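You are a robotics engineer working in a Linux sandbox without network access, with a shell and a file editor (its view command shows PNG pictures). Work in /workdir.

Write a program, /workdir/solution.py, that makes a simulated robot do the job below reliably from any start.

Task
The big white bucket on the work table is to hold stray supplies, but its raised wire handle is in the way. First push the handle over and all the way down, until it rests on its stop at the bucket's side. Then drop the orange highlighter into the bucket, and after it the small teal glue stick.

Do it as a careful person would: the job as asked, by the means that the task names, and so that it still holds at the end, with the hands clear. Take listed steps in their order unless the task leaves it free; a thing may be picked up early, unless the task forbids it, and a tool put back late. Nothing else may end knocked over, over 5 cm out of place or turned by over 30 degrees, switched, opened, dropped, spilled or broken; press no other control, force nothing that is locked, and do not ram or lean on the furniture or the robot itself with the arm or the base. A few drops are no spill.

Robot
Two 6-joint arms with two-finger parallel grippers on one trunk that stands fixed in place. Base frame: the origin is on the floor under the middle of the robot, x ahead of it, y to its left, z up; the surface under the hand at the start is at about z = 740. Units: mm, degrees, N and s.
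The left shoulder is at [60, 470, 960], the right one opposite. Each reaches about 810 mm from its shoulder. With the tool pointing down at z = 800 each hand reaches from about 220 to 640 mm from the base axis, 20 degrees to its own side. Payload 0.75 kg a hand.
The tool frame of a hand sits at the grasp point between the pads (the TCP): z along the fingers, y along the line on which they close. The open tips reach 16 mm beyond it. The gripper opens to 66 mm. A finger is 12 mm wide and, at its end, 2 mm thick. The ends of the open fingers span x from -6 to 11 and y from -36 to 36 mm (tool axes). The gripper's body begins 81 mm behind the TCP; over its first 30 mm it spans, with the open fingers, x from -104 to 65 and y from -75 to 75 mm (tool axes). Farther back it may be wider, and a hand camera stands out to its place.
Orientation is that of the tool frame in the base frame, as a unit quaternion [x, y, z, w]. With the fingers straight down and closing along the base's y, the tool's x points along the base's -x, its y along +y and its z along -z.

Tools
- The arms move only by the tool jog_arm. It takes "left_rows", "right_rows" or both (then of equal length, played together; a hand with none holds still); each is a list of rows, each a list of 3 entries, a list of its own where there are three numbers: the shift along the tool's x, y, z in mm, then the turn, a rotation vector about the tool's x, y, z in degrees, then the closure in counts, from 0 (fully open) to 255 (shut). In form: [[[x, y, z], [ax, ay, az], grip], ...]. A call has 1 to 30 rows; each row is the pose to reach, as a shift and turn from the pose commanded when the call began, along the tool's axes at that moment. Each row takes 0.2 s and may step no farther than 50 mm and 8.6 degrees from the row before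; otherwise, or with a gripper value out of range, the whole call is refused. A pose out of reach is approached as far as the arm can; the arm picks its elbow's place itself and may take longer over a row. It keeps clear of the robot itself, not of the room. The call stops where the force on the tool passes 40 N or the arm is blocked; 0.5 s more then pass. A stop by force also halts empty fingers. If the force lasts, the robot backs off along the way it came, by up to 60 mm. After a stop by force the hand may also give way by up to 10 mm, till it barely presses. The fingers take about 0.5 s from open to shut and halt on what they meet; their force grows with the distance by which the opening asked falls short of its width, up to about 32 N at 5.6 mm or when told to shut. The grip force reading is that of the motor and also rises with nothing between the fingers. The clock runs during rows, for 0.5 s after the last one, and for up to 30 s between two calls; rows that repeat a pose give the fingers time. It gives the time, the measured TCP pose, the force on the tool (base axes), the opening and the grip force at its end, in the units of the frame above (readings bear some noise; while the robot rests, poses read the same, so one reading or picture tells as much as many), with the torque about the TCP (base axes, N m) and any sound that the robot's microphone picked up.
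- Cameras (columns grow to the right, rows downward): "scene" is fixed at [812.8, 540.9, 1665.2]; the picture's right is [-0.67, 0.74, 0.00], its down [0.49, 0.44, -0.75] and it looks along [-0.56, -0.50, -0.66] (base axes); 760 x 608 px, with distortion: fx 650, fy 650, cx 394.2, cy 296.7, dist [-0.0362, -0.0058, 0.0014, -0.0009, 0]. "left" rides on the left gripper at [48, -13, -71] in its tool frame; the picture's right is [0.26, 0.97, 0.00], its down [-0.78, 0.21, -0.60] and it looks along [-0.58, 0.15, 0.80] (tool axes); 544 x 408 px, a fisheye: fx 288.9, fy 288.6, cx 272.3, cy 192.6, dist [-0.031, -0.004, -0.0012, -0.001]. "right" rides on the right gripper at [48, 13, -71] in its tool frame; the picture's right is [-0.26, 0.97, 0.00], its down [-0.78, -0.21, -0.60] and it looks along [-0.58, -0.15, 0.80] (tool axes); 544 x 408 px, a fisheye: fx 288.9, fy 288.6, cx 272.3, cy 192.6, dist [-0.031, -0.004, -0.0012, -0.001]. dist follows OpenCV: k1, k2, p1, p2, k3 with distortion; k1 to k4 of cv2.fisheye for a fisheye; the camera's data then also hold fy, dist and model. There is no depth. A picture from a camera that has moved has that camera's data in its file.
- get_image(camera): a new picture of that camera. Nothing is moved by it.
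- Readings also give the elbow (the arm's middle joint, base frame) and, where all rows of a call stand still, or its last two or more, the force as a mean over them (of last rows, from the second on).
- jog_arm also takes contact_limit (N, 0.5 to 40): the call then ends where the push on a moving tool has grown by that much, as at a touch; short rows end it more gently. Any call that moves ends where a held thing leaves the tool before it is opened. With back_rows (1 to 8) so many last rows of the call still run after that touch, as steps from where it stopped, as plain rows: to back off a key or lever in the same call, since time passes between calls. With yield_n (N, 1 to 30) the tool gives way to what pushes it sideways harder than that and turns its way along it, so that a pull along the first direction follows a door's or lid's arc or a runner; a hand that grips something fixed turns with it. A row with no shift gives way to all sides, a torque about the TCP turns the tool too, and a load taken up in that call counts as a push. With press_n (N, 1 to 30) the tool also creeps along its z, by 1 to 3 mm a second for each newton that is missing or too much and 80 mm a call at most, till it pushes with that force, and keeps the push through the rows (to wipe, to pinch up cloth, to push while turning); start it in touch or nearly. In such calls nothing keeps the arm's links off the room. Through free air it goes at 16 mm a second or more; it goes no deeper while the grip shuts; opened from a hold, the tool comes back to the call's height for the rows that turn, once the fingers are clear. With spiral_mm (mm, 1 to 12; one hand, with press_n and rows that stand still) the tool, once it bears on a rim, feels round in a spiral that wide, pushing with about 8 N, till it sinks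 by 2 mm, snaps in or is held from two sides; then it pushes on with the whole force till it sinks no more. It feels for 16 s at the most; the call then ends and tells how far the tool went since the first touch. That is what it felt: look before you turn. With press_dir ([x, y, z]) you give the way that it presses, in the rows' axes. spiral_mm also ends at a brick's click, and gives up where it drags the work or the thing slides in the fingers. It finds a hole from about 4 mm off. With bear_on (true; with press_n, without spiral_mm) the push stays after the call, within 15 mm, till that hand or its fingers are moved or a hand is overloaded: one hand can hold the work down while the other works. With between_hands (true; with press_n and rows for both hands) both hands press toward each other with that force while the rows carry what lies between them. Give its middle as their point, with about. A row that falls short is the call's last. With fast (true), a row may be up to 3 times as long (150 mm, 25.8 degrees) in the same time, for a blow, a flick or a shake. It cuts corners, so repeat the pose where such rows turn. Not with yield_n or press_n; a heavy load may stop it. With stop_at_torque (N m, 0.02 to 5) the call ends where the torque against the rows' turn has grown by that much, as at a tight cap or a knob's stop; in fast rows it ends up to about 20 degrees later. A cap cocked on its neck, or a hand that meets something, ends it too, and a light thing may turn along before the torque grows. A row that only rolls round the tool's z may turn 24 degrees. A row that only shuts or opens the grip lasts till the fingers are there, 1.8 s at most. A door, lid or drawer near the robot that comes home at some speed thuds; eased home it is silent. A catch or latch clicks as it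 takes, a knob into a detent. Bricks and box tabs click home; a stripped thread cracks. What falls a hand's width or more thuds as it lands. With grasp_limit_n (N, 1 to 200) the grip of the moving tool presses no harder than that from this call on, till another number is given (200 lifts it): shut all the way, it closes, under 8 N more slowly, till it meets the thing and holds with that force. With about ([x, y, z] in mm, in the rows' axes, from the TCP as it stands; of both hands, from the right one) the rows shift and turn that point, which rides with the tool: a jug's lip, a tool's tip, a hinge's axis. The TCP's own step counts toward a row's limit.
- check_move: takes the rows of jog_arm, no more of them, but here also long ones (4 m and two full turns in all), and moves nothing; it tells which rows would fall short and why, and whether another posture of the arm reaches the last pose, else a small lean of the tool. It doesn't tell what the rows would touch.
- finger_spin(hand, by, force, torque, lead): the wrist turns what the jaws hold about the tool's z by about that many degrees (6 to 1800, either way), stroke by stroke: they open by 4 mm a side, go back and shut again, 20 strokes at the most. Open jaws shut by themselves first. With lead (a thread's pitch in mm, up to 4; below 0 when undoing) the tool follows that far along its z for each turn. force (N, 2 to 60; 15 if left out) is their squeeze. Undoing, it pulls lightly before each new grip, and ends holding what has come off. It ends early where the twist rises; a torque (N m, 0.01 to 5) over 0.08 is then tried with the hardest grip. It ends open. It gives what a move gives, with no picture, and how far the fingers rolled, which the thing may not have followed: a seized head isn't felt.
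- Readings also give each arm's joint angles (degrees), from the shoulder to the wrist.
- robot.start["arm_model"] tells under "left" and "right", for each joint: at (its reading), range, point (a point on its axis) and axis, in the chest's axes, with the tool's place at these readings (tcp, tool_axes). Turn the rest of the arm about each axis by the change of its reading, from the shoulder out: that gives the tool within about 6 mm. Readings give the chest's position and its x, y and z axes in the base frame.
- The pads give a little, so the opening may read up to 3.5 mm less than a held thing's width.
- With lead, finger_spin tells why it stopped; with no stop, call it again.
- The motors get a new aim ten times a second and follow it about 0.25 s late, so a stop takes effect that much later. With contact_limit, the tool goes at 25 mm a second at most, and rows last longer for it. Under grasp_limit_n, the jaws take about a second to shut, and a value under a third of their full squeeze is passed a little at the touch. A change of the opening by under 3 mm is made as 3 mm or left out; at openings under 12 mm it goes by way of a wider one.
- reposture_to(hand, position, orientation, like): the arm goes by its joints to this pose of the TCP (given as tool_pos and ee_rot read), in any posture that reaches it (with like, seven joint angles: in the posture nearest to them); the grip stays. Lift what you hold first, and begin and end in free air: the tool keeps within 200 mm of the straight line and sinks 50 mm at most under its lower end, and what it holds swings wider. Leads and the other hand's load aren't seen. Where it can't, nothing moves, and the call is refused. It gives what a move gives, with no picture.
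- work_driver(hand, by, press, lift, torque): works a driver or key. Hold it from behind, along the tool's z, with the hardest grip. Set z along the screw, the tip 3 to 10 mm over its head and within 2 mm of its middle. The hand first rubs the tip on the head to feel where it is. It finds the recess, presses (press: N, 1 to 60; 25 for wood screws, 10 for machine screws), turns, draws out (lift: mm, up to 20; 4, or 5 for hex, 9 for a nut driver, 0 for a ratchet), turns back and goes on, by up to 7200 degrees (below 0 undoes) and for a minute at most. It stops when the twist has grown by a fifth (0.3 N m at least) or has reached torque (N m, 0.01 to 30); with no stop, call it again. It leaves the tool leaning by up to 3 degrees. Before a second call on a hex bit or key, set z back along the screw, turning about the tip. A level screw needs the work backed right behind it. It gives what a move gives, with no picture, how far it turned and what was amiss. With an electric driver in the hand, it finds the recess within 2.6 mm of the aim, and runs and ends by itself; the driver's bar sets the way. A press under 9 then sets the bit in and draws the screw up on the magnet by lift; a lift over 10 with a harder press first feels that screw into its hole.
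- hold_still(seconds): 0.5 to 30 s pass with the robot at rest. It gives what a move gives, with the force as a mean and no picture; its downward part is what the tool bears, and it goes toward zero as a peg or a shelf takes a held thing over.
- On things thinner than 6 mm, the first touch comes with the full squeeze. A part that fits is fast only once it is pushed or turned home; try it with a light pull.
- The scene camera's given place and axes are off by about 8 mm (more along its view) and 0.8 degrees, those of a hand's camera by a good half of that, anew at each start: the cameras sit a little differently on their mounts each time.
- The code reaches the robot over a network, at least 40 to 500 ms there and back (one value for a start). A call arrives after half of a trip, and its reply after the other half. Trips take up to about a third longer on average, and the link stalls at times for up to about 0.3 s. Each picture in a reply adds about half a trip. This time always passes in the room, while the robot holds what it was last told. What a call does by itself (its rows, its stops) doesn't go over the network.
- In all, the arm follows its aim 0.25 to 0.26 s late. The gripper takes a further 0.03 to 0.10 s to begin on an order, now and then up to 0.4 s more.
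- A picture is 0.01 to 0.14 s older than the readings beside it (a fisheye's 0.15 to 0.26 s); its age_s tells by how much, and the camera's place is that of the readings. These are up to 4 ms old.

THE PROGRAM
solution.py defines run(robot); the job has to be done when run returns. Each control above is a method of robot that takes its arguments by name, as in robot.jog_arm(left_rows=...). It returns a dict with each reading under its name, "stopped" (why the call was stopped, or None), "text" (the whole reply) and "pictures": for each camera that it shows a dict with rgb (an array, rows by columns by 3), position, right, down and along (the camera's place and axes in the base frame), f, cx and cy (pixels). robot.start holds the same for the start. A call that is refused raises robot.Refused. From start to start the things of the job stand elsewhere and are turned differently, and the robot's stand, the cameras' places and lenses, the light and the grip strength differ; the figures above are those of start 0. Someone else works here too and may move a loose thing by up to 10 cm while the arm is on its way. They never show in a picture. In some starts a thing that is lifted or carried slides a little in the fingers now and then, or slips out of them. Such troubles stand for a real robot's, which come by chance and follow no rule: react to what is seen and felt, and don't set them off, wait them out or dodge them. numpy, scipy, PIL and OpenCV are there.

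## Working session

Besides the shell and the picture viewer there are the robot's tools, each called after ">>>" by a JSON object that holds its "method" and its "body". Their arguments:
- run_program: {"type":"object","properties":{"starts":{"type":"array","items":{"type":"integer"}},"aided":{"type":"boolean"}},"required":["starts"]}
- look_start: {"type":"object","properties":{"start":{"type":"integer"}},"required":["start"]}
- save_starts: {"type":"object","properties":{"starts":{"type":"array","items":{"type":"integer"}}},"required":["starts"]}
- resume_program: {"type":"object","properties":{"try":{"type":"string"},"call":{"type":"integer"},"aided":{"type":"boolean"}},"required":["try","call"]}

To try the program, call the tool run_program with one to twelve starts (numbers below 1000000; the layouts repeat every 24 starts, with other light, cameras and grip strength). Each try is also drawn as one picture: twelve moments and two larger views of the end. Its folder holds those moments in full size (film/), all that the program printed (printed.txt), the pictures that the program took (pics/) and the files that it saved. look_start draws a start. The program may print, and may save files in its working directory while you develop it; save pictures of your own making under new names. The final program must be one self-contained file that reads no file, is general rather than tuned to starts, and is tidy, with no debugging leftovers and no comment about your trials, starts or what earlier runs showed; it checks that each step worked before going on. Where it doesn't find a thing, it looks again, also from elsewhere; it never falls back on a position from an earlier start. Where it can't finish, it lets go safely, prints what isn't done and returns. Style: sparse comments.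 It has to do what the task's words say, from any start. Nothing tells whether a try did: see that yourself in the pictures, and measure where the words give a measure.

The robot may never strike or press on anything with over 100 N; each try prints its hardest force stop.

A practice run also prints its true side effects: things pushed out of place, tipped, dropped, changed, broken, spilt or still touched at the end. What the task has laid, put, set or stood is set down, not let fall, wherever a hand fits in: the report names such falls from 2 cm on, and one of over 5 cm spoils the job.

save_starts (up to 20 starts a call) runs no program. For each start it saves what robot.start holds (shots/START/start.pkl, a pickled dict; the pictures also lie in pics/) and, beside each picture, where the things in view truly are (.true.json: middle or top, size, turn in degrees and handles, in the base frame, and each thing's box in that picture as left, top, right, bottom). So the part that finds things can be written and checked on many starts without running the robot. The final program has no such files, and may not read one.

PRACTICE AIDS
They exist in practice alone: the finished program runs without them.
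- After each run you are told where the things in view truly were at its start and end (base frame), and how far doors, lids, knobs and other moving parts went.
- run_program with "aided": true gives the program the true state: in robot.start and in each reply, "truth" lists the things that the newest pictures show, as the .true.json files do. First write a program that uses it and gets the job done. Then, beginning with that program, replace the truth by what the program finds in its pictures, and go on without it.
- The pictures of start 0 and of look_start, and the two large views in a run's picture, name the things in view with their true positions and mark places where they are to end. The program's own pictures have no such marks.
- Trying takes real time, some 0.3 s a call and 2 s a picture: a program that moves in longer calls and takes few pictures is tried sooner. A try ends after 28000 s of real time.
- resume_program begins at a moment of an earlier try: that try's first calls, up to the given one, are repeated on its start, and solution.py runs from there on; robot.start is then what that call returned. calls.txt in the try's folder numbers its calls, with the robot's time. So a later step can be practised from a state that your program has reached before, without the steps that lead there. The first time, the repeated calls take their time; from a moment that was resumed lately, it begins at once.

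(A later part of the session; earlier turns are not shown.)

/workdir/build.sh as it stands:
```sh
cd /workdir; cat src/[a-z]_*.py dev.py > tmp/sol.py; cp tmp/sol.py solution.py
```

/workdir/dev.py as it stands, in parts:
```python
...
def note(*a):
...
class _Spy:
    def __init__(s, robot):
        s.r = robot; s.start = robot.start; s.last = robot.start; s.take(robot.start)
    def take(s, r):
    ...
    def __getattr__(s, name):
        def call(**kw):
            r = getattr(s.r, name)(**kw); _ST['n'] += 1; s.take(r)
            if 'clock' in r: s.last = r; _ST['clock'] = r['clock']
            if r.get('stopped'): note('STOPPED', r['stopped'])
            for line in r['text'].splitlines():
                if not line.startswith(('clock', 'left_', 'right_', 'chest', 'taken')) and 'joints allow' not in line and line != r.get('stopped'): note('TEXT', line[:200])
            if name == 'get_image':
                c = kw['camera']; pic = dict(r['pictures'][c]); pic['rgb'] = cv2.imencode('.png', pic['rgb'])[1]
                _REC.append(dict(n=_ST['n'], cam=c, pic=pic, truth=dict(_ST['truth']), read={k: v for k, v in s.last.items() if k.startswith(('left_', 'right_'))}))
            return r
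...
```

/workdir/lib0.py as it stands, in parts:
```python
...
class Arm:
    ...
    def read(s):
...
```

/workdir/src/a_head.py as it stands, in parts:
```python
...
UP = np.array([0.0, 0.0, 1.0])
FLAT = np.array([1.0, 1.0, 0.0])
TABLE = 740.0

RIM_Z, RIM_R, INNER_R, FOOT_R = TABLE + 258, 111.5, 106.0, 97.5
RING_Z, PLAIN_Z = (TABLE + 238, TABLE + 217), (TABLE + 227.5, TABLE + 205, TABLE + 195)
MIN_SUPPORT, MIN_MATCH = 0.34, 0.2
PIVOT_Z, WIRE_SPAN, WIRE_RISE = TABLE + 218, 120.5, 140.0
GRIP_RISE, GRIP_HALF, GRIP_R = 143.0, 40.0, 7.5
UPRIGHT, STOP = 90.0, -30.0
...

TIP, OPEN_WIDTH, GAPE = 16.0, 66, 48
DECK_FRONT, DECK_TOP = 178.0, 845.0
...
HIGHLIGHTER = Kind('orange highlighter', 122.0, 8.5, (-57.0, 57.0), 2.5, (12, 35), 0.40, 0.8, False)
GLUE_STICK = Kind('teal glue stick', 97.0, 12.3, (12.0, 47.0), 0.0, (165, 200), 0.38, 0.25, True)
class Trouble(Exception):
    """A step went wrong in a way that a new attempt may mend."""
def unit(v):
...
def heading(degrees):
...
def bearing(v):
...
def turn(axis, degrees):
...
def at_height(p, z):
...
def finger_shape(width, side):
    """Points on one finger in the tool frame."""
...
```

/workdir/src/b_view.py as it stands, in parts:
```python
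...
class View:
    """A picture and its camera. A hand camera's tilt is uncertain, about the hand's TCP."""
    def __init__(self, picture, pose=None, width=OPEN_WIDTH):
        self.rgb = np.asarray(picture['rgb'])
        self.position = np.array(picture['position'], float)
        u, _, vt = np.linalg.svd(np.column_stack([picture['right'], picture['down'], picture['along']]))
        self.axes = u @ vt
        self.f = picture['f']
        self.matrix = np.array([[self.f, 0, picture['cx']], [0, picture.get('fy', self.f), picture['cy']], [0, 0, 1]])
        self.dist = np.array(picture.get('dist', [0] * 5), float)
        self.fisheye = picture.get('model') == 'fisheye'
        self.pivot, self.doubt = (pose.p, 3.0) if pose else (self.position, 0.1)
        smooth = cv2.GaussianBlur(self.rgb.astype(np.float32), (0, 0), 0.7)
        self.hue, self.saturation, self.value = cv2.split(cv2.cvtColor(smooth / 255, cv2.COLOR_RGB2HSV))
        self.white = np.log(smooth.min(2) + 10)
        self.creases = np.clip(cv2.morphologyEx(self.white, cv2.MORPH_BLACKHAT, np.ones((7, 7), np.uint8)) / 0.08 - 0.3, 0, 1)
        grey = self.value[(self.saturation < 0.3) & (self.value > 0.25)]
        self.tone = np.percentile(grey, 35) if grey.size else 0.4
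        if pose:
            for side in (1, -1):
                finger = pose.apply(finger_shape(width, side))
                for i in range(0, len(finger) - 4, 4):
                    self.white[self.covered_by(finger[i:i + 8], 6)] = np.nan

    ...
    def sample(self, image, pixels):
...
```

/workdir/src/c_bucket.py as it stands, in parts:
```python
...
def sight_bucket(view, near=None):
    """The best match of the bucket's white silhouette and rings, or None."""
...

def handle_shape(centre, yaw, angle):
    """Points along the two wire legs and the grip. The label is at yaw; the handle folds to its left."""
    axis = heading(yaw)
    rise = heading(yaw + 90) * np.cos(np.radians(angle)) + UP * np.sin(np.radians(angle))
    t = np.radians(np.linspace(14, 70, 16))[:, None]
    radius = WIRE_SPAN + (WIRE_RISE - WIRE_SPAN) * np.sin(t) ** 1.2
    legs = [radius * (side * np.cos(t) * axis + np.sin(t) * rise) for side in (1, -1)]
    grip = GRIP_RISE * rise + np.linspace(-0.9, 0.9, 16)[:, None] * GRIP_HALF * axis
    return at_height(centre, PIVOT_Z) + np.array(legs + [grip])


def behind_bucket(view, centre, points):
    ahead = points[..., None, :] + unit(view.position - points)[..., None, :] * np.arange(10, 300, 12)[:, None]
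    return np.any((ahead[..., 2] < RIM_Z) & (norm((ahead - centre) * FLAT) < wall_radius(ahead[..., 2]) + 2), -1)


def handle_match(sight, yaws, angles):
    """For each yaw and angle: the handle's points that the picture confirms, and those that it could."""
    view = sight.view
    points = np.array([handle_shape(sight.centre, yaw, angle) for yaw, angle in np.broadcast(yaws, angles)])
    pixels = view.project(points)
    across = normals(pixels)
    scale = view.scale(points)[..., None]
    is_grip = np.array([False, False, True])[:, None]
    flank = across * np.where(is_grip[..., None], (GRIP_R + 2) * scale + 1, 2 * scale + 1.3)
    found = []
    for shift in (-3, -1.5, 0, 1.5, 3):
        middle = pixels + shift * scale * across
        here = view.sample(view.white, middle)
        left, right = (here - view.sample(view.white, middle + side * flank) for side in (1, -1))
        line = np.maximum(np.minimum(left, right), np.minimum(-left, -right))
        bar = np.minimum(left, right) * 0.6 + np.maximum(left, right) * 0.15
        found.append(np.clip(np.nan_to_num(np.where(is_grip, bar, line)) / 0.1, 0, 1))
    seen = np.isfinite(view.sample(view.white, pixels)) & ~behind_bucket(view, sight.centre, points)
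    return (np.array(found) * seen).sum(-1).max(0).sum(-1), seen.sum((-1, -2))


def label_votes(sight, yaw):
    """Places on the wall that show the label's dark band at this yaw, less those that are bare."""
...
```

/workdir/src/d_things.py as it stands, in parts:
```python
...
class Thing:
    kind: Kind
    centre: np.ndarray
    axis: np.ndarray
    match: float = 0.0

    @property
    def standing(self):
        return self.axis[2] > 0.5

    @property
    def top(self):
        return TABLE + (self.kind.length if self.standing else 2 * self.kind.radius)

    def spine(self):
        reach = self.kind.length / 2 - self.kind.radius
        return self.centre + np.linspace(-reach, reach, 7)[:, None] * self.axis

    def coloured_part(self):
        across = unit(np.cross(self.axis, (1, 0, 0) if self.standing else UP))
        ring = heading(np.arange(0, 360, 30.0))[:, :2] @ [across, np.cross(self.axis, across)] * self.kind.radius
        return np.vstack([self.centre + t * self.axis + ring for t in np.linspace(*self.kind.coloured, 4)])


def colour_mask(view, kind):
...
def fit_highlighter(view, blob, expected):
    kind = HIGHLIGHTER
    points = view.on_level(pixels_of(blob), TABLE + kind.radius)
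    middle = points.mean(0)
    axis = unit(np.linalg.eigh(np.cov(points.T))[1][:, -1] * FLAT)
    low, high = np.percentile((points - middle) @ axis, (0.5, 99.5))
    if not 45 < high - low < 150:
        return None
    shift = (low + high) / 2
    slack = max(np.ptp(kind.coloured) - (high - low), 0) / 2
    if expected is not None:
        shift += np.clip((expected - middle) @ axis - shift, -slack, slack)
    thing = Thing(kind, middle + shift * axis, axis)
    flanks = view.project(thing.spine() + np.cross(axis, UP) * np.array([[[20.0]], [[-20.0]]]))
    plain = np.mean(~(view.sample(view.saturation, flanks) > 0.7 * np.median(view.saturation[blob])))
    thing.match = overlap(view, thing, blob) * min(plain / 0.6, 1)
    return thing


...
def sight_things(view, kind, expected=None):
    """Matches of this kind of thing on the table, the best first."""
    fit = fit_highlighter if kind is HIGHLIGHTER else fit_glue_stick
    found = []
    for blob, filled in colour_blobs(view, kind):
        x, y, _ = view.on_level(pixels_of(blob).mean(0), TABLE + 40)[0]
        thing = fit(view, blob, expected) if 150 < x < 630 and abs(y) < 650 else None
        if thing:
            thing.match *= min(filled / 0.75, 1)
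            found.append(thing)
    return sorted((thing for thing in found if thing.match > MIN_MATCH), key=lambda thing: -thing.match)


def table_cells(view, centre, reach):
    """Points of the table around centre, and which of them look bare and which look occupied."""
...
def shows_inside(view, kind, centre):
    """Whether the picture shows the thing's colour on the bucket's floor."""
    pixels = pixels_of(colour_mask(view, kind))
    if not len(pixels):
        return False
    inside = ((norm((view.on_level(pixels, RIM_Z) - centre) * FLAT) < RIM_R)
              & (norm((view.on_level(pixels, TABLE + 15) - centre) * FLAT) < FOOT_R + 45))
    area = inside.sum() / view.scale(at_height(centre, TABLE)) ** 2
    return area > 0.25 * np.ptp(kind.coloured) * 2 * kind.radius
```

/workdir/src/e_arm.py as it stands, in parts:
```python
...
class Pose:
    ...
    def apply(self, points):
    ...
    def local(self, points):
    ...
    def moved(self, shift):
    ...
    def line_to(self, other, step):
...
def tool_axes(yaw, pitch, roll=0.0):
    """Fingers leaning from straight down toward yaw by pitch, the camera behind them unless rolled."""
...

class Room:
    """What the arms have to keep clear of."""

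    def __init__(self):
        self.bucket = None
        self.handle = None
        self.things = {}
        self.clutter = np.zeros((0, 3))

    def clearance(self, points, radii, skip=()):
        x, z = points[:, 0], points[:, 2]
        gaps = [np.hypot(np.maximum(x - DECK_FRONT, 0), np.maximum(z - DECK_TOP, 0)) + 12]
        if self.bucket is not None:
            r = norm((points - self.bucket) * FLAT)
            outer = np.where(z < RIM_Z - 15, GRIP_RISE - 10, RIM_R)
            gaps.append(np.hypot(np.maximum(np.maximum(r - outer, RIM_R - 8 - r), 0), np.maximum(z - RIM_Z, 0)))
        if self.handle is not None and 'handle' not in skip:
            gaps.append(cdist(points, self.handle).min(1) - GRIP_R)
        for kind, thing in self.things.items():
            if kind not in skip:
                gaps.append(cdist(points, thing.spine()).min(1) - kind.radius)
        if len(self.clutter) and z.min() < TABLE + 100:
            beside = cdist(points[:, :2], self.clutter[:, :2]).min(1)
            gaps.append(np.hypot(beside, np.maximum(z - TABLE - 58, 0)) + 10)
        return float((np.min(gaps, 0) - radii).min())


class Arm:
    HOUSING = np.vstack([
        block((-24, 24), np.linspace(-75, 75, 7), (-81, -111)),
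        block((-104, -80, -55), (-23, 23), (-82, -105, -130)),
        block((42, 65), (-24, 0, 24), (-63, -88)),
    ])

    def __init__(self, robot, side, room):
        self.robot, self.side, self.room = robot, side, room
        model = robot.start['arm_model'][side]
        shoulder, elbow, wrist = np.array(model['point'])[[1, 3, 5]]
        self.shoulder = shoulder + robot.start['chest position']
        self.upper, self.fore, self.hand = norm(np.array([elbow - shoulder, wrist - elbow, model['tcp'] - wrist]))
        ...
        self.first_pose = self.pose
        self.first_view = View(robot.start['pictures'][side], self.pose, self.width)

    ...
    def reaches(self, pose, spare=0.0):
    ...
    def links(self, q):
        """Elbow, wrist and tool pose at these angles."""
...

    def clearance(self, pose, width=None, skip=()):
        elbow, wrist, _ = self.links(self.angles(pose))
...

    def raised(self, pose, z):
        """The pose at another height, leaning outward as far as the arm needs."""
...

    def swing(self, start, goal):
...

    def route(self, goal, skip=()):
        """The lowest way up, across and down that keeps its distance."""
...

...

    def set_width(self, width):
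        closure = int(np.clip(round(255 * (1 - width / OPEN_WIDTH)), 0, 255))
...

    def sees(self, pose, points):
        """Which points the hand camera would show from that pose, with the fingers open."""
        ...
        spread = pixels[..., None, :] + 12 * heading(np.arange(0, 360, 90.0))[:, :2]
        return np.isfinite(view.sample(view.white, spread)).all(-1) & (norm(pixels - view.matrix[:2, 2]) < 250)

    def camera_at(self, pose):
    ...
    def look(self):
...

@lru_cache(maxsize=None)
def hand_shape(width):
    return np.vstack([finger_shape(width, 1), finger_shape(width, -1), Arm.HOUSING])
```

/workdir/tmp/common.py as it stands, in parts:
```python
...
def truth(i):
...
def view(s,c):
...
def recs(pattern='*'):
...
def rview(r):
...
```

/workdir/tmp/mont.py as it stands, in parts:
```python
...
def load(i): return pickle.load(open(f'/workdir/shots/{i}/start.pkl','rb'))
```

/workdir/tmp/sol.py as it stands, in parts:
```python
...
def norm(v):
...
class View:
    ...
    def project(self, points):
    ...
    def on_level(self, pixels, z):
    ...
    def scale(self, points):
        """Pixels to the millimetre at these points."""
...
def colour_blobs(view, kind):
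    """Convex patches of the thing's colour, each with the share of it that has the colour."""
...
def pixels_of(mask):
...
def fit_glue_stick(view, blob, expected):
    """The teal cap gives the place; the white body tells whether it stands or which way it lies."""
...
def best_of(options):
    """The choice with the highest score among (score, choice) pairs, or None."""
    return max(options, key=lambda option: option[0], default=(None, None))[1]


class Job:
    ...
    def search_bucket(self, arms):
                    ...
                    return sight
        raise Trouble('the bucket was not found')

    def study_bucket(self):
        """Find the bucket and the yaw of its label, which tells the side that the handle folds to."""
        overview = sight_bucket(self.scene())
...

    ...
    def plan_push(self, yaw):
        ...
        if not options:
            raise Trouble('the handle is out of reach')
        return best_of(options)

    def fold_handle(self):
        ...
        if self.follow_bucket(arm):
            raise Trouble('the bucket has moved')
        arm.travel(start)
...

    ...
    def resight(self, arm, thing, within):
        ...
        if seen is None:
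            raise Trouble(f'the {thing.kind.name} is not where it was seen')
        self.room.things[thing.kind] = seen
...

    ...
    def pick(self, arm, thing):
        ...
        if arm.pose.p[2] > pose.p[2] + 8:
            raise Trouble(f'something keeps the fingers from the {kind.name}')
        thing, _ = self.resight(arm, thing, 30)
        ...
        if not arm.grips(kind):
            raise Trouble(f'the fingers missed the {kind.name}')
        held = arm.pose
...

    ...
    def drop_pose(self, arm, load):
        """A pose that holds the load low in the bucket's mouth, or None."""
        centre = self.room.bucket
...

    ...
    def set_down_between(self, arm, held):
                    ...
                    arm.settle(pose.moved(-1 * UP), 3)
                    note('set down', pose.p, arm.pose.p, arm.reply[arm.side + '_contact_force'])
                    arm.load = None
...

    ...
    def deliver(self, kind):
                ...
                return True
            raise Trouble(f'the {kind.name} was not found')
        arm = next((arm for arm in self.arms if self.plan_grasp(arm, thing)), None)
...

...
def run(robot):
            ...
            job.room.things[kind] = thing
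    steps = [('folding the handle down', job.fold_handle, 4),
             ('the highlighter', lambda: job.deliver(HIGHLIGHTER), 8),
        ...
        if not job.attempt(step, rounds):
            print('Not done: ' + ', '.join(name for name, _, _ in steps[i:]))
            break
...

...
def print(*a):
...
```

View /workdir/tmp/m.png

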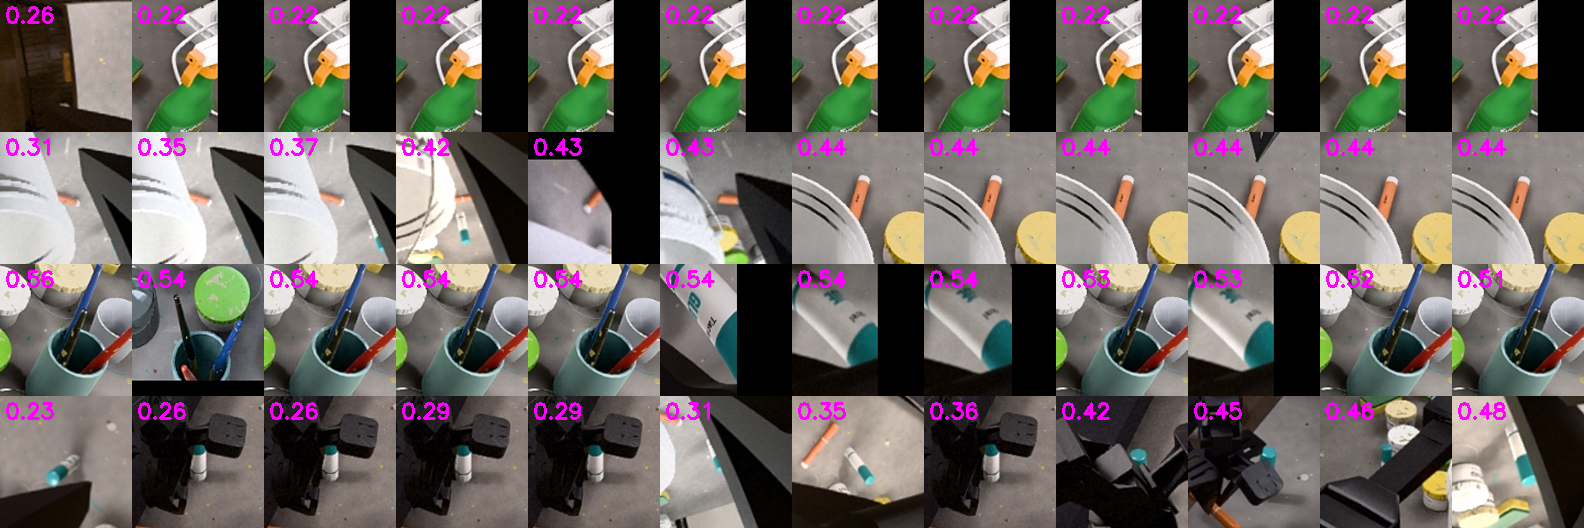

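```bash
cd /workdir/tmp; cat > t16.py <<'E'
from common import *; import sol
np.set_printoptions(precision=2,suppress=True)
kind=sol.GLUE_STICK; G=[];B=[]
def ev(name,cam,v,T):
    if 'glue stick' not in T: return
    c=np.array(T['glue stick']['centre'])
    for blob,filled in sol.colour_blobs(v,kind):
        x,y,_=v.on_level(sol.pixels_of(blob).mean(0),780)[0]
        if not(150<x<630 and abs(y)<650): continue
        t=sol.fit_glue_stick(v,blob,None); m=t.match*min(filled/.75,1)
        if m<0.3: continue
        near=sol.norm(v.project(t.centre)-v.project(c))<110*v.scale(c) or sol.norm((t.centre-c)*sol.FLAT)<130
        k=int(np.sqrt(blob.sum())*0.25)+2
        d=lambda n: cv2.dilate(blob.astype(np.uint8),np.ones((2*n+1,)*2,np.uint8))>0
        ring=d(2+k)&~d(2)
        akin=((v.hue>135)&(v.hue<200)&(v.saturation>0.2))[ring].mean()
        (G if near else B).append((m,np.median(v.hue[blob]),np.median(v.saturation[blob]),np.median(v.value[blob])/v.tone,akin))
        if not near and akin<0.25: print(name,cam,t.centre,np.array(B[-1]))
for i in range(40):
    st=load(i)
    for cam in ('scene','left','right'): ev(i,cam,view(st,cam),truth(i))
for r in recs(): ev(r['run'][4:]+' %d'%r['n'],r['cam'],rview(r),r['truth'])
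for L in (G,B): print(len(L)); print(np.percentile(np.array(L),[0,2,10,50,90,98,100],axis=0).T)
E
python t16.py
```

```text
12 scene [566.55 373.78 752.3 ] [  0.51 182.82   0.64   0.37   0.19]
20 left [553.57 245.06 788.5 ] [  0.37 172.21   0.5    0.46   0.23]
33 scene [588.03 182.28 752.3 ] [  0.38 184.54   0.61   0.36   0.16]
start12 1 scene [566.86 374.36 752.3 ] [  0.53 182.66   0.65   0.35   0.2 ]
start12 2 scene [566.36 375.8  752.3 ] [  0.51 182.61   0.64   0.35   0.19]
start12 40 scene [598.59 407.43 752.3 ] [  0.44 183.22   0.65   0.37   0.21]
start12 60 scene [598.77 407.19 752.3 ] [  0.46 182.53   0.64   0.36   0.2 ]
start12 68 scene [567.04 374.02 752.3 ] [  0.54 182.38   0.64   0.36   0.19]
start12 85 scene [567.57 375.42 752.3 ] [  0.56 182.68   0.66   0.35   0.19]
start12 103 scene [599.31 406.85 752.3 ] [  0.47 183.05   0.64   0.37   0.19]
start12 122 scene [566.59 374.12 752.3 ] [  0.52 182.52   0.64   0.37   0.2 ]
start12 138 scene [566.13 373.71 752.3 ] [  0.5  182.7    0.64   0.37   0.21]
start12 157 scene [567.46 374.3  752.3 ] [  0.54 182.53   0.65   0.36   0.19]
start12 176 scene [598.83 406.89 752.3 ] [  0.45 182.51   0.64   0.36   0.2 ]
start12 195 scene [566.96 375.25 752.3 ] [  0.54 182.67   0.65   0.36   0.18]
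256
[[  0.31   0.41   0.56   0.75   0.88   0.94   0.95]
 [170.72 177.1  179.22 182.8  187.32 190.78 192.02]
 [  0.4    0.5    0.54   0.64   0.78   0.84   0.87]
 [  0.34   0.53   0.77   1.01   1.34   1.46   1.65]
 [  0.     0.     0.     0.     0.04   0.3    0.61]]
46
[[  0.31   0.32   0.34   0.38   0.53   0.55   0.56]
 [167.97 170.72 173.53 182.83 190.88 190.99 191.02]
 [  0.4    0.41   0.44   0.63   0.65   0.66   0.7 ]
 [  0.32   0.35   0.36   0.43   0.51   0.63   0.67]
 [  0.16   0.18   0.19   0.33   0.45   0.49   0.51]]
```

```bash
cd /workdir; cp -r src src_v1; python - <<'E'
p='src/d_things.py'; s=open(p).read()
s=s.replace("""            thing.match *= min(filled / 0.75, 1)
""","""            thing.match *= min(filled / 0.75, 1) * min(np.median(view.value[blob]) / view.tone / 0.7, 1) ** 1.5
""")
s=s.replace("""    if expected is not None:
        shift += np.clip((expected - middle) @ axis - shift, -slack, slack)
""","""    cut_off = np.isnan(view.sample(view.white, view.project(middle + np.outer((low - 8, high + 8), axis))))
    if cut_off[0] != cut_off[1]:
        shift += slack if cut_off[1] else -slack
    elif expected is not None:
        shift += np.clip((expected - middle) @ axis - shift, -slack, slack)
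""")
s=s.replace("""    def spine(self):""","""    @property
    def gape(self):
        \"\"\"How far the fingers open to go round it.\"\"\"
        return round(2 * self.kind.radius + (34 if self.standing else 28))

    def spine(self):""")
s=s.replace("""    pixels = pixels_of(colour_mask(view, kind))
""","""    pixels = pixels_of(colour_mask(view, kind) & np.isfinite(view.white))
""").replace("* FLAT) < RIM_R)","* FLAT) < RIM_R - 15)")
open(p,'w').write(s)

p='src/b_view.py'; s=open(p).read()
s=s.replace("""        if pose:
            for side in (1, -1):""","""        if pose:
            rows, columns = np.indices(self.white.shape)
            self.white[np.hypot(columns - picture['cx'], rows - picture['cy']) > 0.9 * self.f] = np.nan
            for side in (1, -1):""")
open(p,'w').write(s)

p='src/c_bucket.py'; s=open(p).read()
s=s.replace("def behind_bucket(view, centre, points):","def behind_bucket(eye, centre, points):").replace("unit(view.position - points)[..., None, :] * np.arange","unit(eye - points)[..., None, :] * np.arange").replace("behind_bucket(view, sight.centre","behind_bucket(view.position, sight.centre")
s=s.replace('''def handle_shape(centre, yaw, angle):
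    """Points along the two wire legs and the grip. The label is at yaw; the handle folds to its left."""
    axis = heading(yaw)
    rise = heading(yaw + 90) * np.cos(np.radians(angle)) + UP * np.sin(np.radians(angle))
''','''def rising(yaw, angle):
    """From the handle's hinge toward its grip. The label is at yaw; the handle folds to its left."""
    return heading(yaw + 90) * np.cos(np.radians(angle)) + UP * np.sin(np.radians(angle))


def handle_shape(centre, yaw, angle):
    """Points along the two wire legs and the grip."""
    axis, rise = heading(yaw), rising(yaw, angle)
''')
open(p,'w').write(s)

p='src/a_head.py'; s=open(p).read()
s=s.replace("TIP, OPEN_WIDTH, GAPE = 16.0, 66, 48","TIP, OPEN_WIDTH = 16.0, 66").replace("MIN_MATCH = 0.34, 0.2","MIN_MATCH = 0.34, 0.33")
s=s.replace("TABLE = 740.0\n","TABLE = 740.0\nCLUTTER_TOP = TABLE + 58\n")
open(p,'w').write(s)

p='src/e_arm.py'; s=open(p).read()
a=s.index('class Room:'); b=s.index('class Arm:')
s=s[:a]+'''class Room:
    """What the arms have to keep clear of."""

    def __init__(self):
        self.bucket = None
        self.handle = None
        self.things = {}
        self.clutter = np.zeros((0, 3))

    def beside_clutter(self, points):
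        return cdist(points[:, :2], self.clutter[:, :2]).min(1, initial=1000)

    def clearance(self, points, radii, skip=()):
        x, z = points[:, 0], points[:, 2]
        ahead, above = x - DECK_FRONT, z - DECK_TOP
        deck = np.where((ahead > 0) & (above > 0), np.hypot(ahead, above), np.maximum(ahead, above))
        # The robot's own deck is known exactly, so a small gap from it counts double.
        gaps = [2 * (deck - radii - 4) + radii]
        if self.bucket is not None:
            r = norm((points - self.bucket) * FLAT)
            outer = np.where((z > TABLE + 120) & (z < RIM_Z - 15), GRIP_RISE - 10, RIM_R)
            gaps.append(np.hypot(np.maximum(np.maximum(r - outer, RIM_R - 8 - r), 0), np.maximum(z - RIM_Z, 0)))
        if self.handle is not None and 'handle' not in skip:
            gaps.append(cdist(points, self.handle).min(1) - GRIP_R)
        for kind, thing in self.things.items():
            if kind not in skip:
                gaps.append(cdist(points, thing.spine()).min(1) - kind.radius)
        if z.min() < CLUTTER_TOP + 40:
            gaps.append(np.hypot(self.beside_clutter(points), np.maximum(z - CLUTTER_TOP, 0)) + 10)
        return float((np.min(gaps, 0) - radii).min())


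'''+s[b:]
a=s.index('    def clearance(self, pose, width'); b=s.index('    def raised(')
s=s[:a]+'''    def body(self, pose):
        """Spheres that cover the gripper's housing, the wrist and the forearm."""
        elbow, wrist, _ = self.links(self.angles(pose))
        limb = np.vstack([np.linspace(wrist, pose.apply(-125 * UP), 4), np.linspace(elbow, wrist, 9)])
        return np.vstack([pose.apply(self.HOUSING), limb]), np.repeat((0, 39), (len(self.HOUSING), len(limb)))

    def clearance(self, pose, width=None, skip=()):
        fingers = pose.apply(finger_pair(round(self.width if width is None else width)))
        parts = [self.body(pose), (fingers, np.zeros(len(fingers)))]
        if self.load:
            parts.append((pose.apply(self.load.spine()), np.full(7, self.load.kind.radius)))
        return self.room.clearance(*(np.concatenate(column) for column in zip(*parts)), skip)

    def strain(self, pose):
        """How nearly straight the arm is. A straight arm reads its own friction as a large force."""
        return max(45 - self.angles(pose)[2], 0)

'''+s[b:]
a=s.index('    def route('); b=s.index('    def set_width(')
s=s[:a]+'''    def route(self, goal, skip=(), level=0):
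        """A way up, across and down that keeps its distance, and crosses at the level or as little above it as it can."""
        start = self.aim
        hang = (start.p - start.apply(self.load.spine()))[:, 2].max() + self.load.kind.radius if self.load else TIP
        lowest = max(min(start.p[2], goal.p[2]), CLUTTER_TOP + 35 + max(hang, TIP))
        ends = [(end.p, self.clearance(end, skip=skip) - 3) for end in (start, goal)]
        best, best_margin = None, -np.inf
        for z in sorted(np.arange(lowest, 1260, 25), key=lambda z: (z < level - 20, abs(z - level))):
            up, over = (end if end.p[2] >= z - 1 else self.raised(end, z) for end in (start, goal))
            if up is None or over is None:
                continue
            rise = start.line_to(up, 25) if up is not start else []
            fall = over.line_to(goal, 20) if over is not goal else []
            if not all(self.reaches(pose, -3) for pose in rise + fall):
                continue
            path = rise + self.swing(up, over) + fall
            gaps = np.array([self.clearance(pose, skip=skip) for pose in path])
            wanted = [min(35, *(gap + 0.3 * max(norm(pose.p - p) - 40, 0) for p, gap in ends)) for pose in path]
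            margin = (gaps - wanted).min()
            if margin >= 0:
                return path
            if margin > best_margin and gaps.min() >= min(12, *(gap - 3 for _, gap in ends)):
                best, best_margin = path, margin
        if best is None:
            raise Trouble(f'the {self.side} arm has no clear way')
        return best

    def follow(self, path):
        """Play the poses as rows. Returns False if the robot cut the motion short."""
        for i in range(0, len(path), 30):
            part = path[i:i + 30]
            rows = [[self.aim.local(pose.p).tolist(),
                     Rotation.from_matrix(self.aim.axes.T @ pose.axes).as_rotvec(degrees=True).tolist(),
                     self.closure] for pose in part]
            self.reply = self.robot.jog_arm(**{self.side + '_rows': rows})
            cut_short = self.reply['stopped'] or 'as far as the arm can' in self.reply['text']
            self.aim = self.pose if cut_short else part[-1]
            if self.load and not self.grips(self.load.kind):
                name, self.load = self.load.kind.name, None
                raise Trouble(f'the {name} slipped out of the fingers')
            if cut_short:
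                return False
        return True

    def grips(self, kind):
        return -7 < self.width - 2 * kind.radius < 5

    def travel(self, goal, skip=(), level=0):
        for _ in range(3):
            if self.follow(self.route(goal, skip, level)):
                return
        raise Trouble(f'the {self.side} arm was stopped on its way')

    def back_off(self, shift):
        """Go straight along the shift, as far as the arm reaches."""
        path = self.aim.line_to(self.aim.moved(shift), 15)
        self.follow(list(itertools.takewhile(lambda pose: self.reaches(pose, -2), path)))

    def slide(self, goal, step=12):
        """Go straight to the goal, allowing for how far the soft joints now trail the command."""
        return self.follow(self.aim.line_to(Pose(self.aim.p + goal.p - self.pose.p, goal.axes), step))

    def settle(self, goal, tolerance=3.0):
        for _ in range(4):
            lead = self.aim.p + goal.p - 2 * self.pose.p
            blocked = lead[2] < -25
            if blocked or norm(goal.p - self.pose.p) < tolerance or not self.slide(goal):
                break

'''+s[b:]
s=s.replace('''@lru_cache(maxsize=None)
def hand_shape(width):
    return np.vstack([finger_shape(width, 1), finger_shape(width, -1), Arm.HOUSING])
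''','''@lru_cache(maxsize=None)
def finger_pair(width):
    return np.vstack([finger_shape(width, 1), finger_shape(width, -1)])
''')
s=s.replace(""" & (norm(pixels - view.matrix[:2, 2]) < 250)""","")
open(p,'w').write(s)
E
cat > src/f_job.py <<'E'

# ---------------------------------------------------------------- the job

def best_of(options):
    """The choice with the highest score among (score, choice) pairs, or None."""
    return max(options, key=lambda option: option[0], default=(None, None))[1]


def grasp_pose(thing, grasp, width=None):
    """The hand's pose for a grasp: yaw, pitch, sideways lean and place along the thing."""
    yaw, pitch, lean, along = grasp
    if thing.standing:
        return Pose(at_height(thing.centre, thing.top - 25), tool_axes(yaw, pitch))
    yaw += (bearing(thing.axis) - yaw + 90) % 180 - 90
    axes = tool_axes(yaw, pitch) @ turn((1, 0, 0), lean)
    tips = (finger_pair(width or thing.gape) @ axes[2]).min()
    height = -tips - thing.kind.radius
    aside = heading(yaw + 90) * (axes[:, 2] @ heading(yaw + 90)) * height / axes[2, 2]
    return Pose(at_height(thing.centre + along * heading(yaw) + aside, TABLE - tips), axes)


class Job:
    def __init__(self, robot):
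        self.robot = robot
        self.room = Room()
        self.right, self.left = self.arms = [Arm(robot, side, self.room) for side in ('right', 'left')]
        self.scene_bias = np.zeros(3)
        self.pushed_yaw = None
        self.handle_angle = UPRIGHT
        self.lifted_from = {}
        self.used = []

    def scene(self):
        return View(self.robot.get_image(camera='scene')['pictures']['scene'])

    def other(self, arm):
        return self.left if arm is self.right else self.right

    def repeats(self, pose, within=30):
        """How many poses like this one the step has used; a new round prefers others."""
        return sum(norm(pose.p - used.p) < within and np.trace(pose.axes.T @ used.axes) > 2.8 for used in self.used)

    def park(self, arm):
        home = Pose(at_height(arm.shoulder + (230, 0, 0), 1160), tool_axes(0, 0))
        if norm(arm.aim.p - home.p) > 30:
            arm.travel(home)

    def look_from(self, arm, pose):
        self.used.append(pose)
        self.park(self.other(arm))
        arm.travel(pose)
        arm.set_width(OPEN_WIDTH)
        return arm.look()

    # ---- the bucket and its handle

    def view_from_side(self, centre, merit):
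        """A picture of the whole bucket, from the place with the highest merit(arm, pose, direction of view)."""
        options = []
        for arm, direction in itertools.product(self.arms, range(-80, 81, 10)):
            squint = bearing(arm.first_pose.axes.T @ arm.first_view.axes[:, 2] * (-1, 1, 0))
            pose = Pose(at_height(centre, 1150) - 290 * heading(direction), tool_axes(direction - squint * 0.7, 17))
            if abs(pose.p[1]) < 520 and pose.p[0] > 110 and arm.reaches(pose, 3) and arm.clearance(pose) > 50:
                score = merit(arm, pose, direction) - 0.3 * (arm is self.left) - self.repeats(pose, 120)
                options.append((score, (arm, pose)))
        if not options:
            raise Trouble('there is no place to view the bucket from')
        return self.look_from(*best_of(options))

    def search_bucket(self):
        for y in (-200, -200, 100, -400):
            spot = np.array([480.0, y, 0])
            sight = sight_bucket(self.view_from_side(spot, lambda arm, _, direction: -abs(direction - arm.facing(spot)) / 90))
            if sight:
                return sight
        raise Trouble('the bucket was not found')

    def study_bucket(self):
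        """Find the bucket and the yaw of its label, which tells the side that the handle folds to."""
        overview = sight_bucket(self.scene())
        sights = [overview or self.search_bucket()]
        yaws = np.arange(0, 360, 2.0)
        for views_left in range(4, -1, -1):
            centre = np.average([s.centre for s in sights], 0, [s.support ** 2 for s in sights])
            found, seen = np.sum([handle_match(sight, yaws, self.handle_angle) for sight in sights], 0)
            yaw, share = yaws[found.argmax()], found.max() / max(seen[found.argmax()], 1)
            votes = sum(label_votes(sight, yaw) - label_votes(sight, yaw + 180) for sight in sights)
            self.room.bucket = centre
            self.room.handle = handle_shape(centre, yaw, self.handle_angle).reshape(-1, 3)
            note('study', centre, yaw, votes, share, [round(s.support, 2) for s in sights])
            if len(sights) > 1 and (abs(votes) >= 16 and share > 0.5 or not views_left and abs(votes) >= 6 and share > 0.4):
                self.scene_bias = centre - overview.centre if overview else np.zeros(3)
                return yaw if votes > 0 else yaw + 180
            if views_left:
                view = self.view_from_side(centre, lambda _, __, direction: abs(heading(direction) @ heading(yaw)))
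                sight = sight_bucket(view, centre)
                if sight and norm(sight.centre - centre) < 65:
                    sights.append(sight)
                elif sight and sight.support > 0.5:
                    raise Trouble('the bucket has moved')
        raise Trouble('the pictures do not show which way the handle folds')

    def check_bucket(self, arm):
        """Make sure, with the hand over the bucket, that it still stands where it stood."""
        sights = [(sight_bucket(self.scene(), self.room.bucket), self.scene_bias), (sight_bucket(arm.look(), self.room.bucket), 0)]
        note('check', [s and (round(s.support, 2), (s.centre + b - self.room.bucket).round().tolist()) for s, b in sights])
        sight, bias = best_of((sight.support, (sight, bias)) for sight, bias in sights if sight) or (None, 0)
        if sight and sight.support > 0.5 and norm(sight.centre + bias - self.room.bucket) > 35:
            self.room.bucket = sight.centre + bias
            raise Trouble('the bucket has moved')

    def measure_handle(self, yaw):
        """The handle's angle above level. One that no picture shows is down behind the bucket."""
        centre = self.room.bucket
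        shapes = np.array([handle_shape(centre, yaw, angle) for angle in (STOP, STOP, UPRIGHT)])
        angles, yaws = np.meshgrid(np.arange(STOP, UPRIGHT + 1, 5), yaw + np.arange(-6, 7, 3))
        found = seen = np.zeros(angles.shape)

        def merit(arm, pose, _):
            return 2 * np.mean(arm.sees(pose, shapes) & ~behind_bucket(arm.camera_at(pose), centre, shapes))

        for _ in range(3):
            for view in (self.view_from_side(centre, merit), self.scene()):
                sight = sight_bucket(view, centre)
                if sight:
                    counts = np.reshape(handle_match(sight, yaws, angles), (2, *angles.shape))
                    found, seen = found + counts[0], seen + counts[1]
            share = (found / np.maximum(seen, 30)).max(0)
            note('angles', share.round(2), seen[2])
            if share.max() > 0.55:
                return angles[0, share.argmax()]
        if seen[:, -1].max() < 40:
            raise Trouble('the handle cannot be seen')
        return UPRIGHT if share[-1] > 0.45 else STOP

    def plan_push(self, yaw):
        """An arm with the start and end of a sweep in which its shut fingers reach through the handle."""
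        centre, angle = self.room.bucket, self.handle_angle
        axis, rise, forward = heading(yaw), rising(yaw, angle), rising(yaw, angle - 90)
        falling = np.vstack([handle_shape(centre, yaw, a).reshape(-1, 3)[::2] for a in np.arange(angle - 15, STOP, -15)])
        options = []
        for arm, place, swivel, pitch in itertools.product(
                self.arms, (90, 72, 108, 55, 125, 42, 138), range(-45, 46, 15), range(10, 81, 10)):
            along, up, _ = heading(place)
            contact = at_height(centre, PIVOT_Z) + (WIRE_SPAN + (WIRE_RISE - WIRE_SPAN) * up) * (along * axis + up * rise)
            axes = tool_axes(arm.facing(contact) + swivel, pitch)
            inward = -axes[:, 2] @ (along * axis + up * rise)
            if inward < 0.55:
                continue
            touch = Pose(contact + (34 / inward - TIP) * axes[:, 2], axes)
            end = touch.moved(50 * forward)
            for run_up in (80, 58):
                start = touch.moved(-run_up * forward)
                if not (arm.reaches(start, 2) and arm.reaches(end, 2) and arm.raised(start, 1150)):
                    continue
                points, radii = arm.body(end)
                gap = min(arm.clearance(start, 0), arm.clearance(arm.raised(start, start.p[2] + 40) or start, 0),
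                          arm.clearance(end, 0, ['handle']), (cdist(points, falling).min(1) - radii).min())
                cost = (0.2 * abs(place - 90) + 0.05 * (pitch + abs(swivel)) + 3 * (arm is self.left)
                        + 0.6 * max(arm.strain(start), arm.strain(end)) + 15 * self.repeats(start))
                if gap > 12:
                    options.append((min(gap, 45) - cost, (arm, start, end)))
        if not options:
            raise Trouble('the handle is out of reach')
        return best_of(options)

    def fold_handle(self):
        """One round of work on the handle. Returns True once it is seen to rest on its stop."""
        if self.pushed_yaw is not None:
            self.handle_angle = self.measure_handle(self.pushed_yaw)
            if self.handle_angle <= STOP + 10:
                self.room.handle = None
                return True
        yaw = self.study_bucket()
        arm, start, end = self.plan_push(yaw)
        note('push', arm.side, self.room.bucket, yaw, start.p, arm.clearance(start, 0), arm.angles(start))
        self.park(self.other(arm))
        arm.travel(arm.raised(start, 1150))
        self.check_bucket(arm)
        self.used.append(start)
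        arm.set_width(0)
        arm.travel(start)
        arm.settle(start, 6)
        self.pushed_yaw = yaw
        arm.slide(end, 8)
        arm.back_off(-60 * end.axes[:, 2])
        return False

    # ---- finding and taking a thing

    def spot(self, view, kind, near=None, within=np.inf):
        """The best match of the thing on the table, outside the bucket, or None."""
        for thing in sight_things(view, kind, near):
            outside = self.room.bucket is None or norm((thing.centre - self.room.bucket) * FLAT) > FOOT_R
            if outside and (near is None or norm((thing.centre - near) * FLAT) < within):
                return thing
        return None

    def lookout(self, arm, spot, yaws, heights):
        """A pose from which the hand camera shows the table around the spot, or None."""
        spot = at_height(spot, TABLE + 20)
        around = spot + np.vstack([r * heading(np.arange(0, 360, 30.0)) for r in (25, 60, 75, 120)])
        options = []
        for yaw, z, back, pitch in itertools.product(yaws, heights, (-30, 10, 50, 90, 130), (0, -15, 15)):
            pose = Pose(at_height(spot, z) - back * heading(yaw), tool_axes(yaw, pitch))
            if arm.reaches(pose, 3) and arm.clearance(pose, OPEN_WIDTH) > 30:
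                eye = arm.camera_at(pose)
                shown = arm.sees(pose, around) & ~behind_bucket(eye, self.room.bucket, around)
                cost = 0.002 * (norm(eye - spot) + abs(pitch) + arm.strain(pose)) + 0.1 * (yaw != yaws[0])
                options.append((shown.mean() - cost - 0.3 * self.repeats(pose, 50), pose))
        return best_of(options)

    def find(self, kind):
        """Look for the thing with the scene camera, first as the arms stand and then with them parked."""
        thing = self.spot(self.scene(), kind)
        if thing is None or thing.match < 0.5:
            for arm in self.arms:
                self.park(arm)
            thing = self.spot(self.scene(), kind)
        return thing

    def search(self, kind):
        """Look for the thing with the hands, all over the table."""
        last = self.room.things.pop(kind, None)
        spots = [last.centre] if last else []
        spots += [self.room.bucket + 200 * heading(direction) for direction in (135, 200, 70, 270, 0)]
        spots += [np.array([x, y, 0.0]) for x, y in ((330, 180), (330, 420), (540, 250), (300, -30))]
        for spot in spots:
            arm = self.left if spot[1] > 0 else self.right
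            pose = self.lookout(arm, spot, arm.facing(spot) + np.array([0, 45, -45]), (1060, 1140))
            thing = pose and self.spot(self.look_from(arm, pose), kind)
            if thing and thing.match > 0.5:
                return thing
        raise Trouble(f'the {kind.name} was not found')

    def grasps(self, arm, thing):
        """The grasps from above that this arm can make, with their scores."""
        facing = arm.facing(thing.centre)
        if thing.standing:
            grasps = [(facing + yaw, 0, 0, 0) for yaw in range(-135, 136, 15)]
            grasps += [(facing + yaw, pitch, 0, 0) for yaw in range(-60, 61, 20) for pitch in (10, 20, 30)]
        else:
            spare = thing.kind.length / 2 - 22
            grasps = itertools.product(bearing(thing.axis) + np.array([0, 180]), (0, 12, -12, 25, -25, 40, -40),
                                       (0, 10, -10, 20, -20), np.linspace(-spare, spare, 5))
        for grasp in grasps:
            pose = grasp_pose(thing, grasp)
            if arm.reaches(pose, 6) and arm.reaches(pose.moved(90 * UP), 2):
                gap = min(arm.clearance(pose.moved(z * UP), thing.gape, [thing.kind]) for z in (0, 45, 90))
                overhang = np.mean(self.room.beside_clutter(pose.apply(arm.HOUSING)) < 15)
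                cost = (0.25 * abs(grasp[1]) + 0.6 * abs(grasp[2]) + 0.15 * abs(grasp[3]) + 0.02 * abs(arm.angles(pose)[5])
                        + 0.4 * arm.strain(pose) + 10 * overhang + 12 * self.repeats(pose, 25))
                if gap > 5:
                    yield min(gap, 35) - cost, grasp

    def choose_arm(self, thing):
        """The arm with the best grasp, favouring one that also reaches the bucket."""
        load = Thing(thing.kind, np.zeros(3), UP if thing.standing else heading(0))
        options = []
        for arm in self.arms:
            bonus = 25 * (self.drop_pose(arm, load) is not None)
            options += [(score + bonus, (arm, grasp)) for score, grasp in self.grasps(arm, thing)]
        if not options:
            raise Trouble(f'the {thing.kind.name} is out of reach')
        return best_of(options)

    def resight(self, view, thing, within):
        seen = self.spot(view, thing.kind, thing.centre, within)
        note('resight', thing.kind.name, seen)
        if seen is None:
            raise Trouble(f'the {thing.kind.name} is not where it was seen')
        self.room.things[thing.kind] = seen
        return seen

    def survey(self, view, thing):
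        """Note what stands around the thing."""
        for kind, known in self.room.things.items():
            seen = self.spot(view, kind, known.centre, 130)
            if kind is not thing.kind and seen and seen.match > 0.6:
                self.room.things[kind] = seen
        cells, _, occupied = table_cells(view, thing.centre, 150)
        for known in self.room.things.values():
            body = known.spine()
            shadow = view.on_level(view.project(np.vstack([body, 2 * body[[0, -1]] - body[[1, -2]]])), TABLE)
            occupied &= cdist(cells.reshape(-1, 3), shadow).min(1).reshape(occupied.shape) > 3 * known.kind.radius
        self.room.clutter = cells[occupied][::3]

    def line_up(self, arm, thing):
        """Bring the open fingers just above the thing. Returns it as last seen, and the grasp."""
        planned = grasp = None

        def above():
            pose = grasp_pose(thing, grasp)
            return Pose(at_height(pose.p, thing.top + TIP + 30), pose.axes)

        for _ in range(5):
            if (planned is None or norm(thing.centre - planned.centre) > 15
                    or abs(thing.axis @ planned.axis) < 0.98):
                planned, grasp = thing, best_of(self.grasps(arm, thing))
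                note('grasp', arm.side, grasp, len(self.room.clutter))
                if grasp is None:
                    raise Trouble(f'the {arm.side} hand cannot get at the {thing.kind.name}')
                arm.set_width(thing.gape)
                arm.travel(above(), [thing.kind])
            arm.settle(above(), 4)
            thing = self.resight(arm.look(), thing, 50)
            if abs(thing.axis @ planned.axis) >= 0.98 and norm((above().p - arm.pose.p) * FLAT) < 8:
                return thing, grasp
        raise Trouble(f'the hand did not get in line with the {thing.kind.name}')

    def pick(self, thing):
        kind = thing.kind
        self.room.things[kind] = thing
        arm, grasp = self.choose_arm(thing)
        yaws = (grasp[0], arm.facing(thing.centre))
        pose = self.lookout(arm, thing.centre, yaws, (TABLE + 190, TABLE + 240, TABLE + 300))
        view = self.look_from(arm, pose or grasp_pose(thing, grasp).moved(90 * UP))
        try:
            thing = self.resight(view, thing, 170)
            self.survey(view, thing)
            thing, grasp = self.line_up(arm, thing)
            self.grip(arm, thing, grasp)
        except Trouble:
            self.used.append(grasp_pose(thing, grasp))
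            raise
        finally:
            self.room.clutter = np.zeros((0, 3))
        self.lifted_from[kind] = arm.pose
        del self.room.things[kind]
        arm.back_off(90 * UP)
        return arm

    def grip(self, arm, thing, grasp):
        kind = thing.kind
        pose = grasp_pose(thing, grasp)
        arm.slide(pose, 8)
        note('first', arm.pose.p - pose.p, arm.aim.p - arm.pose.p)
        arm.settle(pose, 3)
        note('down', arm.pose.p - pose.p, arm.aim.p - arm.pose.p)
        if arm.pose.p[2] > pose.p[2] + 7:
            raise Trouble(f'something keeps the fingers from the {kind.name}')
        seen = self.resight(arm.look(), thing, 25)
        note('offset', arm.pose.local(grasp_pose(seen, grasp).p))
        if seen.standing != thing.standing:
            raise Trouble(f'the {kind.name} stands otherwise than it seemed')
        thing = Thing(kind, (thing.centre + seen.centre) / 2, thing.axis)
        if grasp[2]:
            # Leaning fingers can sink farther once they are nearly shut.
            arm.set_width(2 * kind.radius + 10)
        arm.settle(grasp_pose(thing, grasp, round(arm.width)), 3.5)
        arm.set_width(0)
        note('width', arm.width)
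        if not arm.grips(kind):
            raise Trouble(f'the fingers missed the {kind.name}')
        arm.load = Thing(kind, arm.pose.local(thing.centre), thing.axis @ arm.pose.axes)

    # ---- putting it away

    def drop_pose(self, arm, load):
        """A pose that holds the load low in the bucket's mouth, or None."""
        centre = self.room.bucket
        facing = arm.facing(centre)
        options = []
        for pitch, roll, short, z in itertools.product(range(0, 61, 10), (0, 45, -45), (0, 25), (-25, 0, 25, 45)):
            axes = tool_axes(facing, pitch, roll)
            pose = Pose(at_height(centre - short * heading(facing) - axes @ load.centre, RIM_Z + z), axes)
            if arm.reaches(pose, 3) and arm.raised(pose, RIM_Z + 70):
                gap = arm.clearance(pose, OPEN_WIDTH)
                if gap > 22 and norm((pose.apply(load.spine()) - centre) * FLAT).max() < RIM_R - 45:
                    cost = 0.2 * z + 0.1 * pitch + 0.4 * short + 0.05 * abs(roll) + 0.3 * arm.strain(pose)
                    options.append((min(gap, 35) - cost, pose))
        return best_of(options)

    def drop(self, arm, pose):
        # The load may swing down in the fingers, so it crosses the rim with its whole length to spare.
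        hang = norm(arm.load.spine()).max() + arm.load.kind.radius
        hover = arm.raised(pose, RIM_Z + 25 + hang) or arm.raised(pose, RIM_Z + 70)
        arm.travel(hover, level=hover.p[2])
        self.check_bucket(arm)
        arm.travel(pose)
        arm.settle(pose, 8)
        load, arm.load = arm.load, None
        arm.set_width(load.gape)

    def set_down(self, arm, taker=None):
        """Stand or lay the load on a bare spot of the table, for a taker if there is one."""
        load = arm.load
        held = self.lifted_from[load.kind]
        cells, bare, _ = table_cells(self.scene(), (350, 0), 300)
        space = cv2.distanceTransform(bare.astype(np.uint8), cv2.DIST_L2, 3) * 5
        spots = [(min(room, 110) - 0.1 * norm(cell[:2] - (340, 0)), cell)
                 for cell, room in zip(cells[::4, ::4].reshape(-1, 3), space[::4, ::4].flat) if cell[0] > DECK_FRONT + 90]
        for _, spot in sorted(spots, key=lambda option: -option[0])[:150]:
            for swivel in (0, 45, -45, 90, -90):
                axes = turn(UP, arm.facing(spot) - arm.facing(held.p) + swivel) @ held.axes
                pose = Pose(at_height(spot - axes @ load.centre, held.p[2]), axes)
                thing = Thing(load.kind, pose.apply(load.centre), axes @ load.axis)
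                if (arm.reaches(pose, 6) and arm.reaches(pose.moved(90 * UP), 2) and arm.clearance(pose, OPEN_WIDTH) > 45
                        and (taker is None or any(score > 22 for score, _ in self.grasps(taker, thing)))):
                    arm.travel(pose.moved(90 * UP))
                    self.release(arm, pose)
                    self.room.things[load.kind] = thing
                    return
        raise Trouble(f'there is no free spot for the {load.kind.name}')

    def release(self, arm, pose):
        arm.slide(pose.moved(12 * UP), 12)
        arm.slide(pose.moved(-2 * UP), 4)
        arm.settle(pose.moved(-UP), 3)
        note('set down', pose.p, arm.pose.p - pose.p)
        load, arm.load = arm.load, None
        arm.set_width(2 * load.kind.radius + 28)
        arm.back_off(90 * UP)

    def in_bucket(self, kind):
        centre = self.room.bucket
        floor = at_height(centre, TABLE + 10) + np.vstack([r * heading(np.arange(0, 360, 30.0)) for r in (50, 85, 105)])
        options = []
        for arm, pitch, roll, back, aside, z in itertools.product(
                self.arms, (-10, 0, 15, 30, 45), (0, 90, -90, 160, -160), (0, 40), (-40, 0, 40), (1030, 1070)):
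            facing = arm.facing(centre)
            pose = Pose(at_height(centre, z) - back * heading(facing) + aside * heading(facing + 90),
                        tool_axes(facing, pitch, roll))
            if arm.reaches(pose, 3) and arm.clearance(pose, OPEN_WIDTH) > 30:
                eye = arm.camera_at(pose)
                mouth = floor + (eye - floor) * (RIM_Z - TABLE) / (eye[2] - TABLE)
                shown = arm.sees(pose, floor) & (norm((mouth - centre) * FLAT) < RIM_R - 25)
                cost = abs(roll) / 2000 + norm(pose.p - arm.aim.p) / 4000 + arm.strain(pose) / 200
                options.append((shown.mean() - cost - 0.3 * self.repeats(pose, 50), (arm, pose)))
        return bool(options) and shows_inside(self.look_from(*best_of(options)), kind, centre)

    def deliver(self, kind):
        """One round of work on a thing. Returns True once it is seen to lie in the bucket."""
        arm = next((arm for arm in self.arms if arm.load), None)
        if arm is None:
            thing = self.find(kind)
            note('found', thing)
            if thing is None and kind in self.lifted_from and self.in_bucket(kind):
                return True
            arm = self.pick(thing or self.search(kind))
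        pose = self.drop_pose(arm, arm.load)
        if pose is None:
            self.set_down(arm, self.other(arm))
            self.park(arm)
            return False
        self.drop(arm, pose)
        return self.in_bucket(kind)

    # ---- going on after trouble

    def lift_clear(self):
        for arm in self.arms:
            if arm.pose.p[2] < TABLE + 130:
                if arm.load is None and 4 < arm.width < 40:
                    arm.set_width(arm.width + 20)
                arm.back_off(90 * UP)

    def attempt(self, step, rounds):
        self.used = []
        for _ in range(rounds):
            try:
                self.lift_clear()
                if step():
                    return True
            except (Trouble, self.robot.Refused) as trouble:
                print(f'Looking again: {trouble}')
        return False

    def withdraw(self, arm):
        """Set down what the hand holds and park it. Returns True when that is done."""
        if arm.load:
            self.set_down(arm)
        self.park(arm)
        return True


def run(robot):
    job = Job(robot)
    view = job.scene()
    job.room.things = {kind: thing for kind in (HIGHLIGHTER, GLUE_STICK) for thing in sight_things(view, kind)[:1]}
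    steps = [('folding the handle down', job.fold_handle, 7),
             ('dropping the highlighter into the bucket', lambda: job.deliver(HIGHLIGHTER), 12),
             ('dropping the glue stick into the bucket', lambda: job.deliver(GLUE_STICK), 12)]
    while steps and job.attempt(*steps[0][1:]):
        steps.pop(0)
    undone = [name for name, _, _ in steps]
    for arm in sorted(job.arms, key=lambda arm: arm.load is None):
        if not job.attempt(lambda: job.withdraw(arm), 3):
            undone.append(f'parking the {arm.side} arm')
    print('Not done: ' + ', '.join(undone) if undone else 'Done')
E
python - <<'E'
p='/workdir/dev.py'; s=open(p).read()
s=s.replace("s.r = robot;","s.r = robot; s.Refused = robot.Refused;")
s=s.replace("if r.get('stopped'): note('STOPPED', r['stopped'])","if r.get('stopped'): note('STOPPED', r['stopped'][:110], *[r[k] for k in r if k.startswith(r['stopped'].split('(')[1][:4]) and k.endswith(('pos', 'force', 'angles'))] if '(' in r['stopped'] else [])")
s=s.replace("'chest', 'taken')","'chest', 'taken', 'stops so far')")
open(p,'w').write(s)
E
sh build.sh; cd tmp; python -c "import sol"
```

```text
(no output)
```

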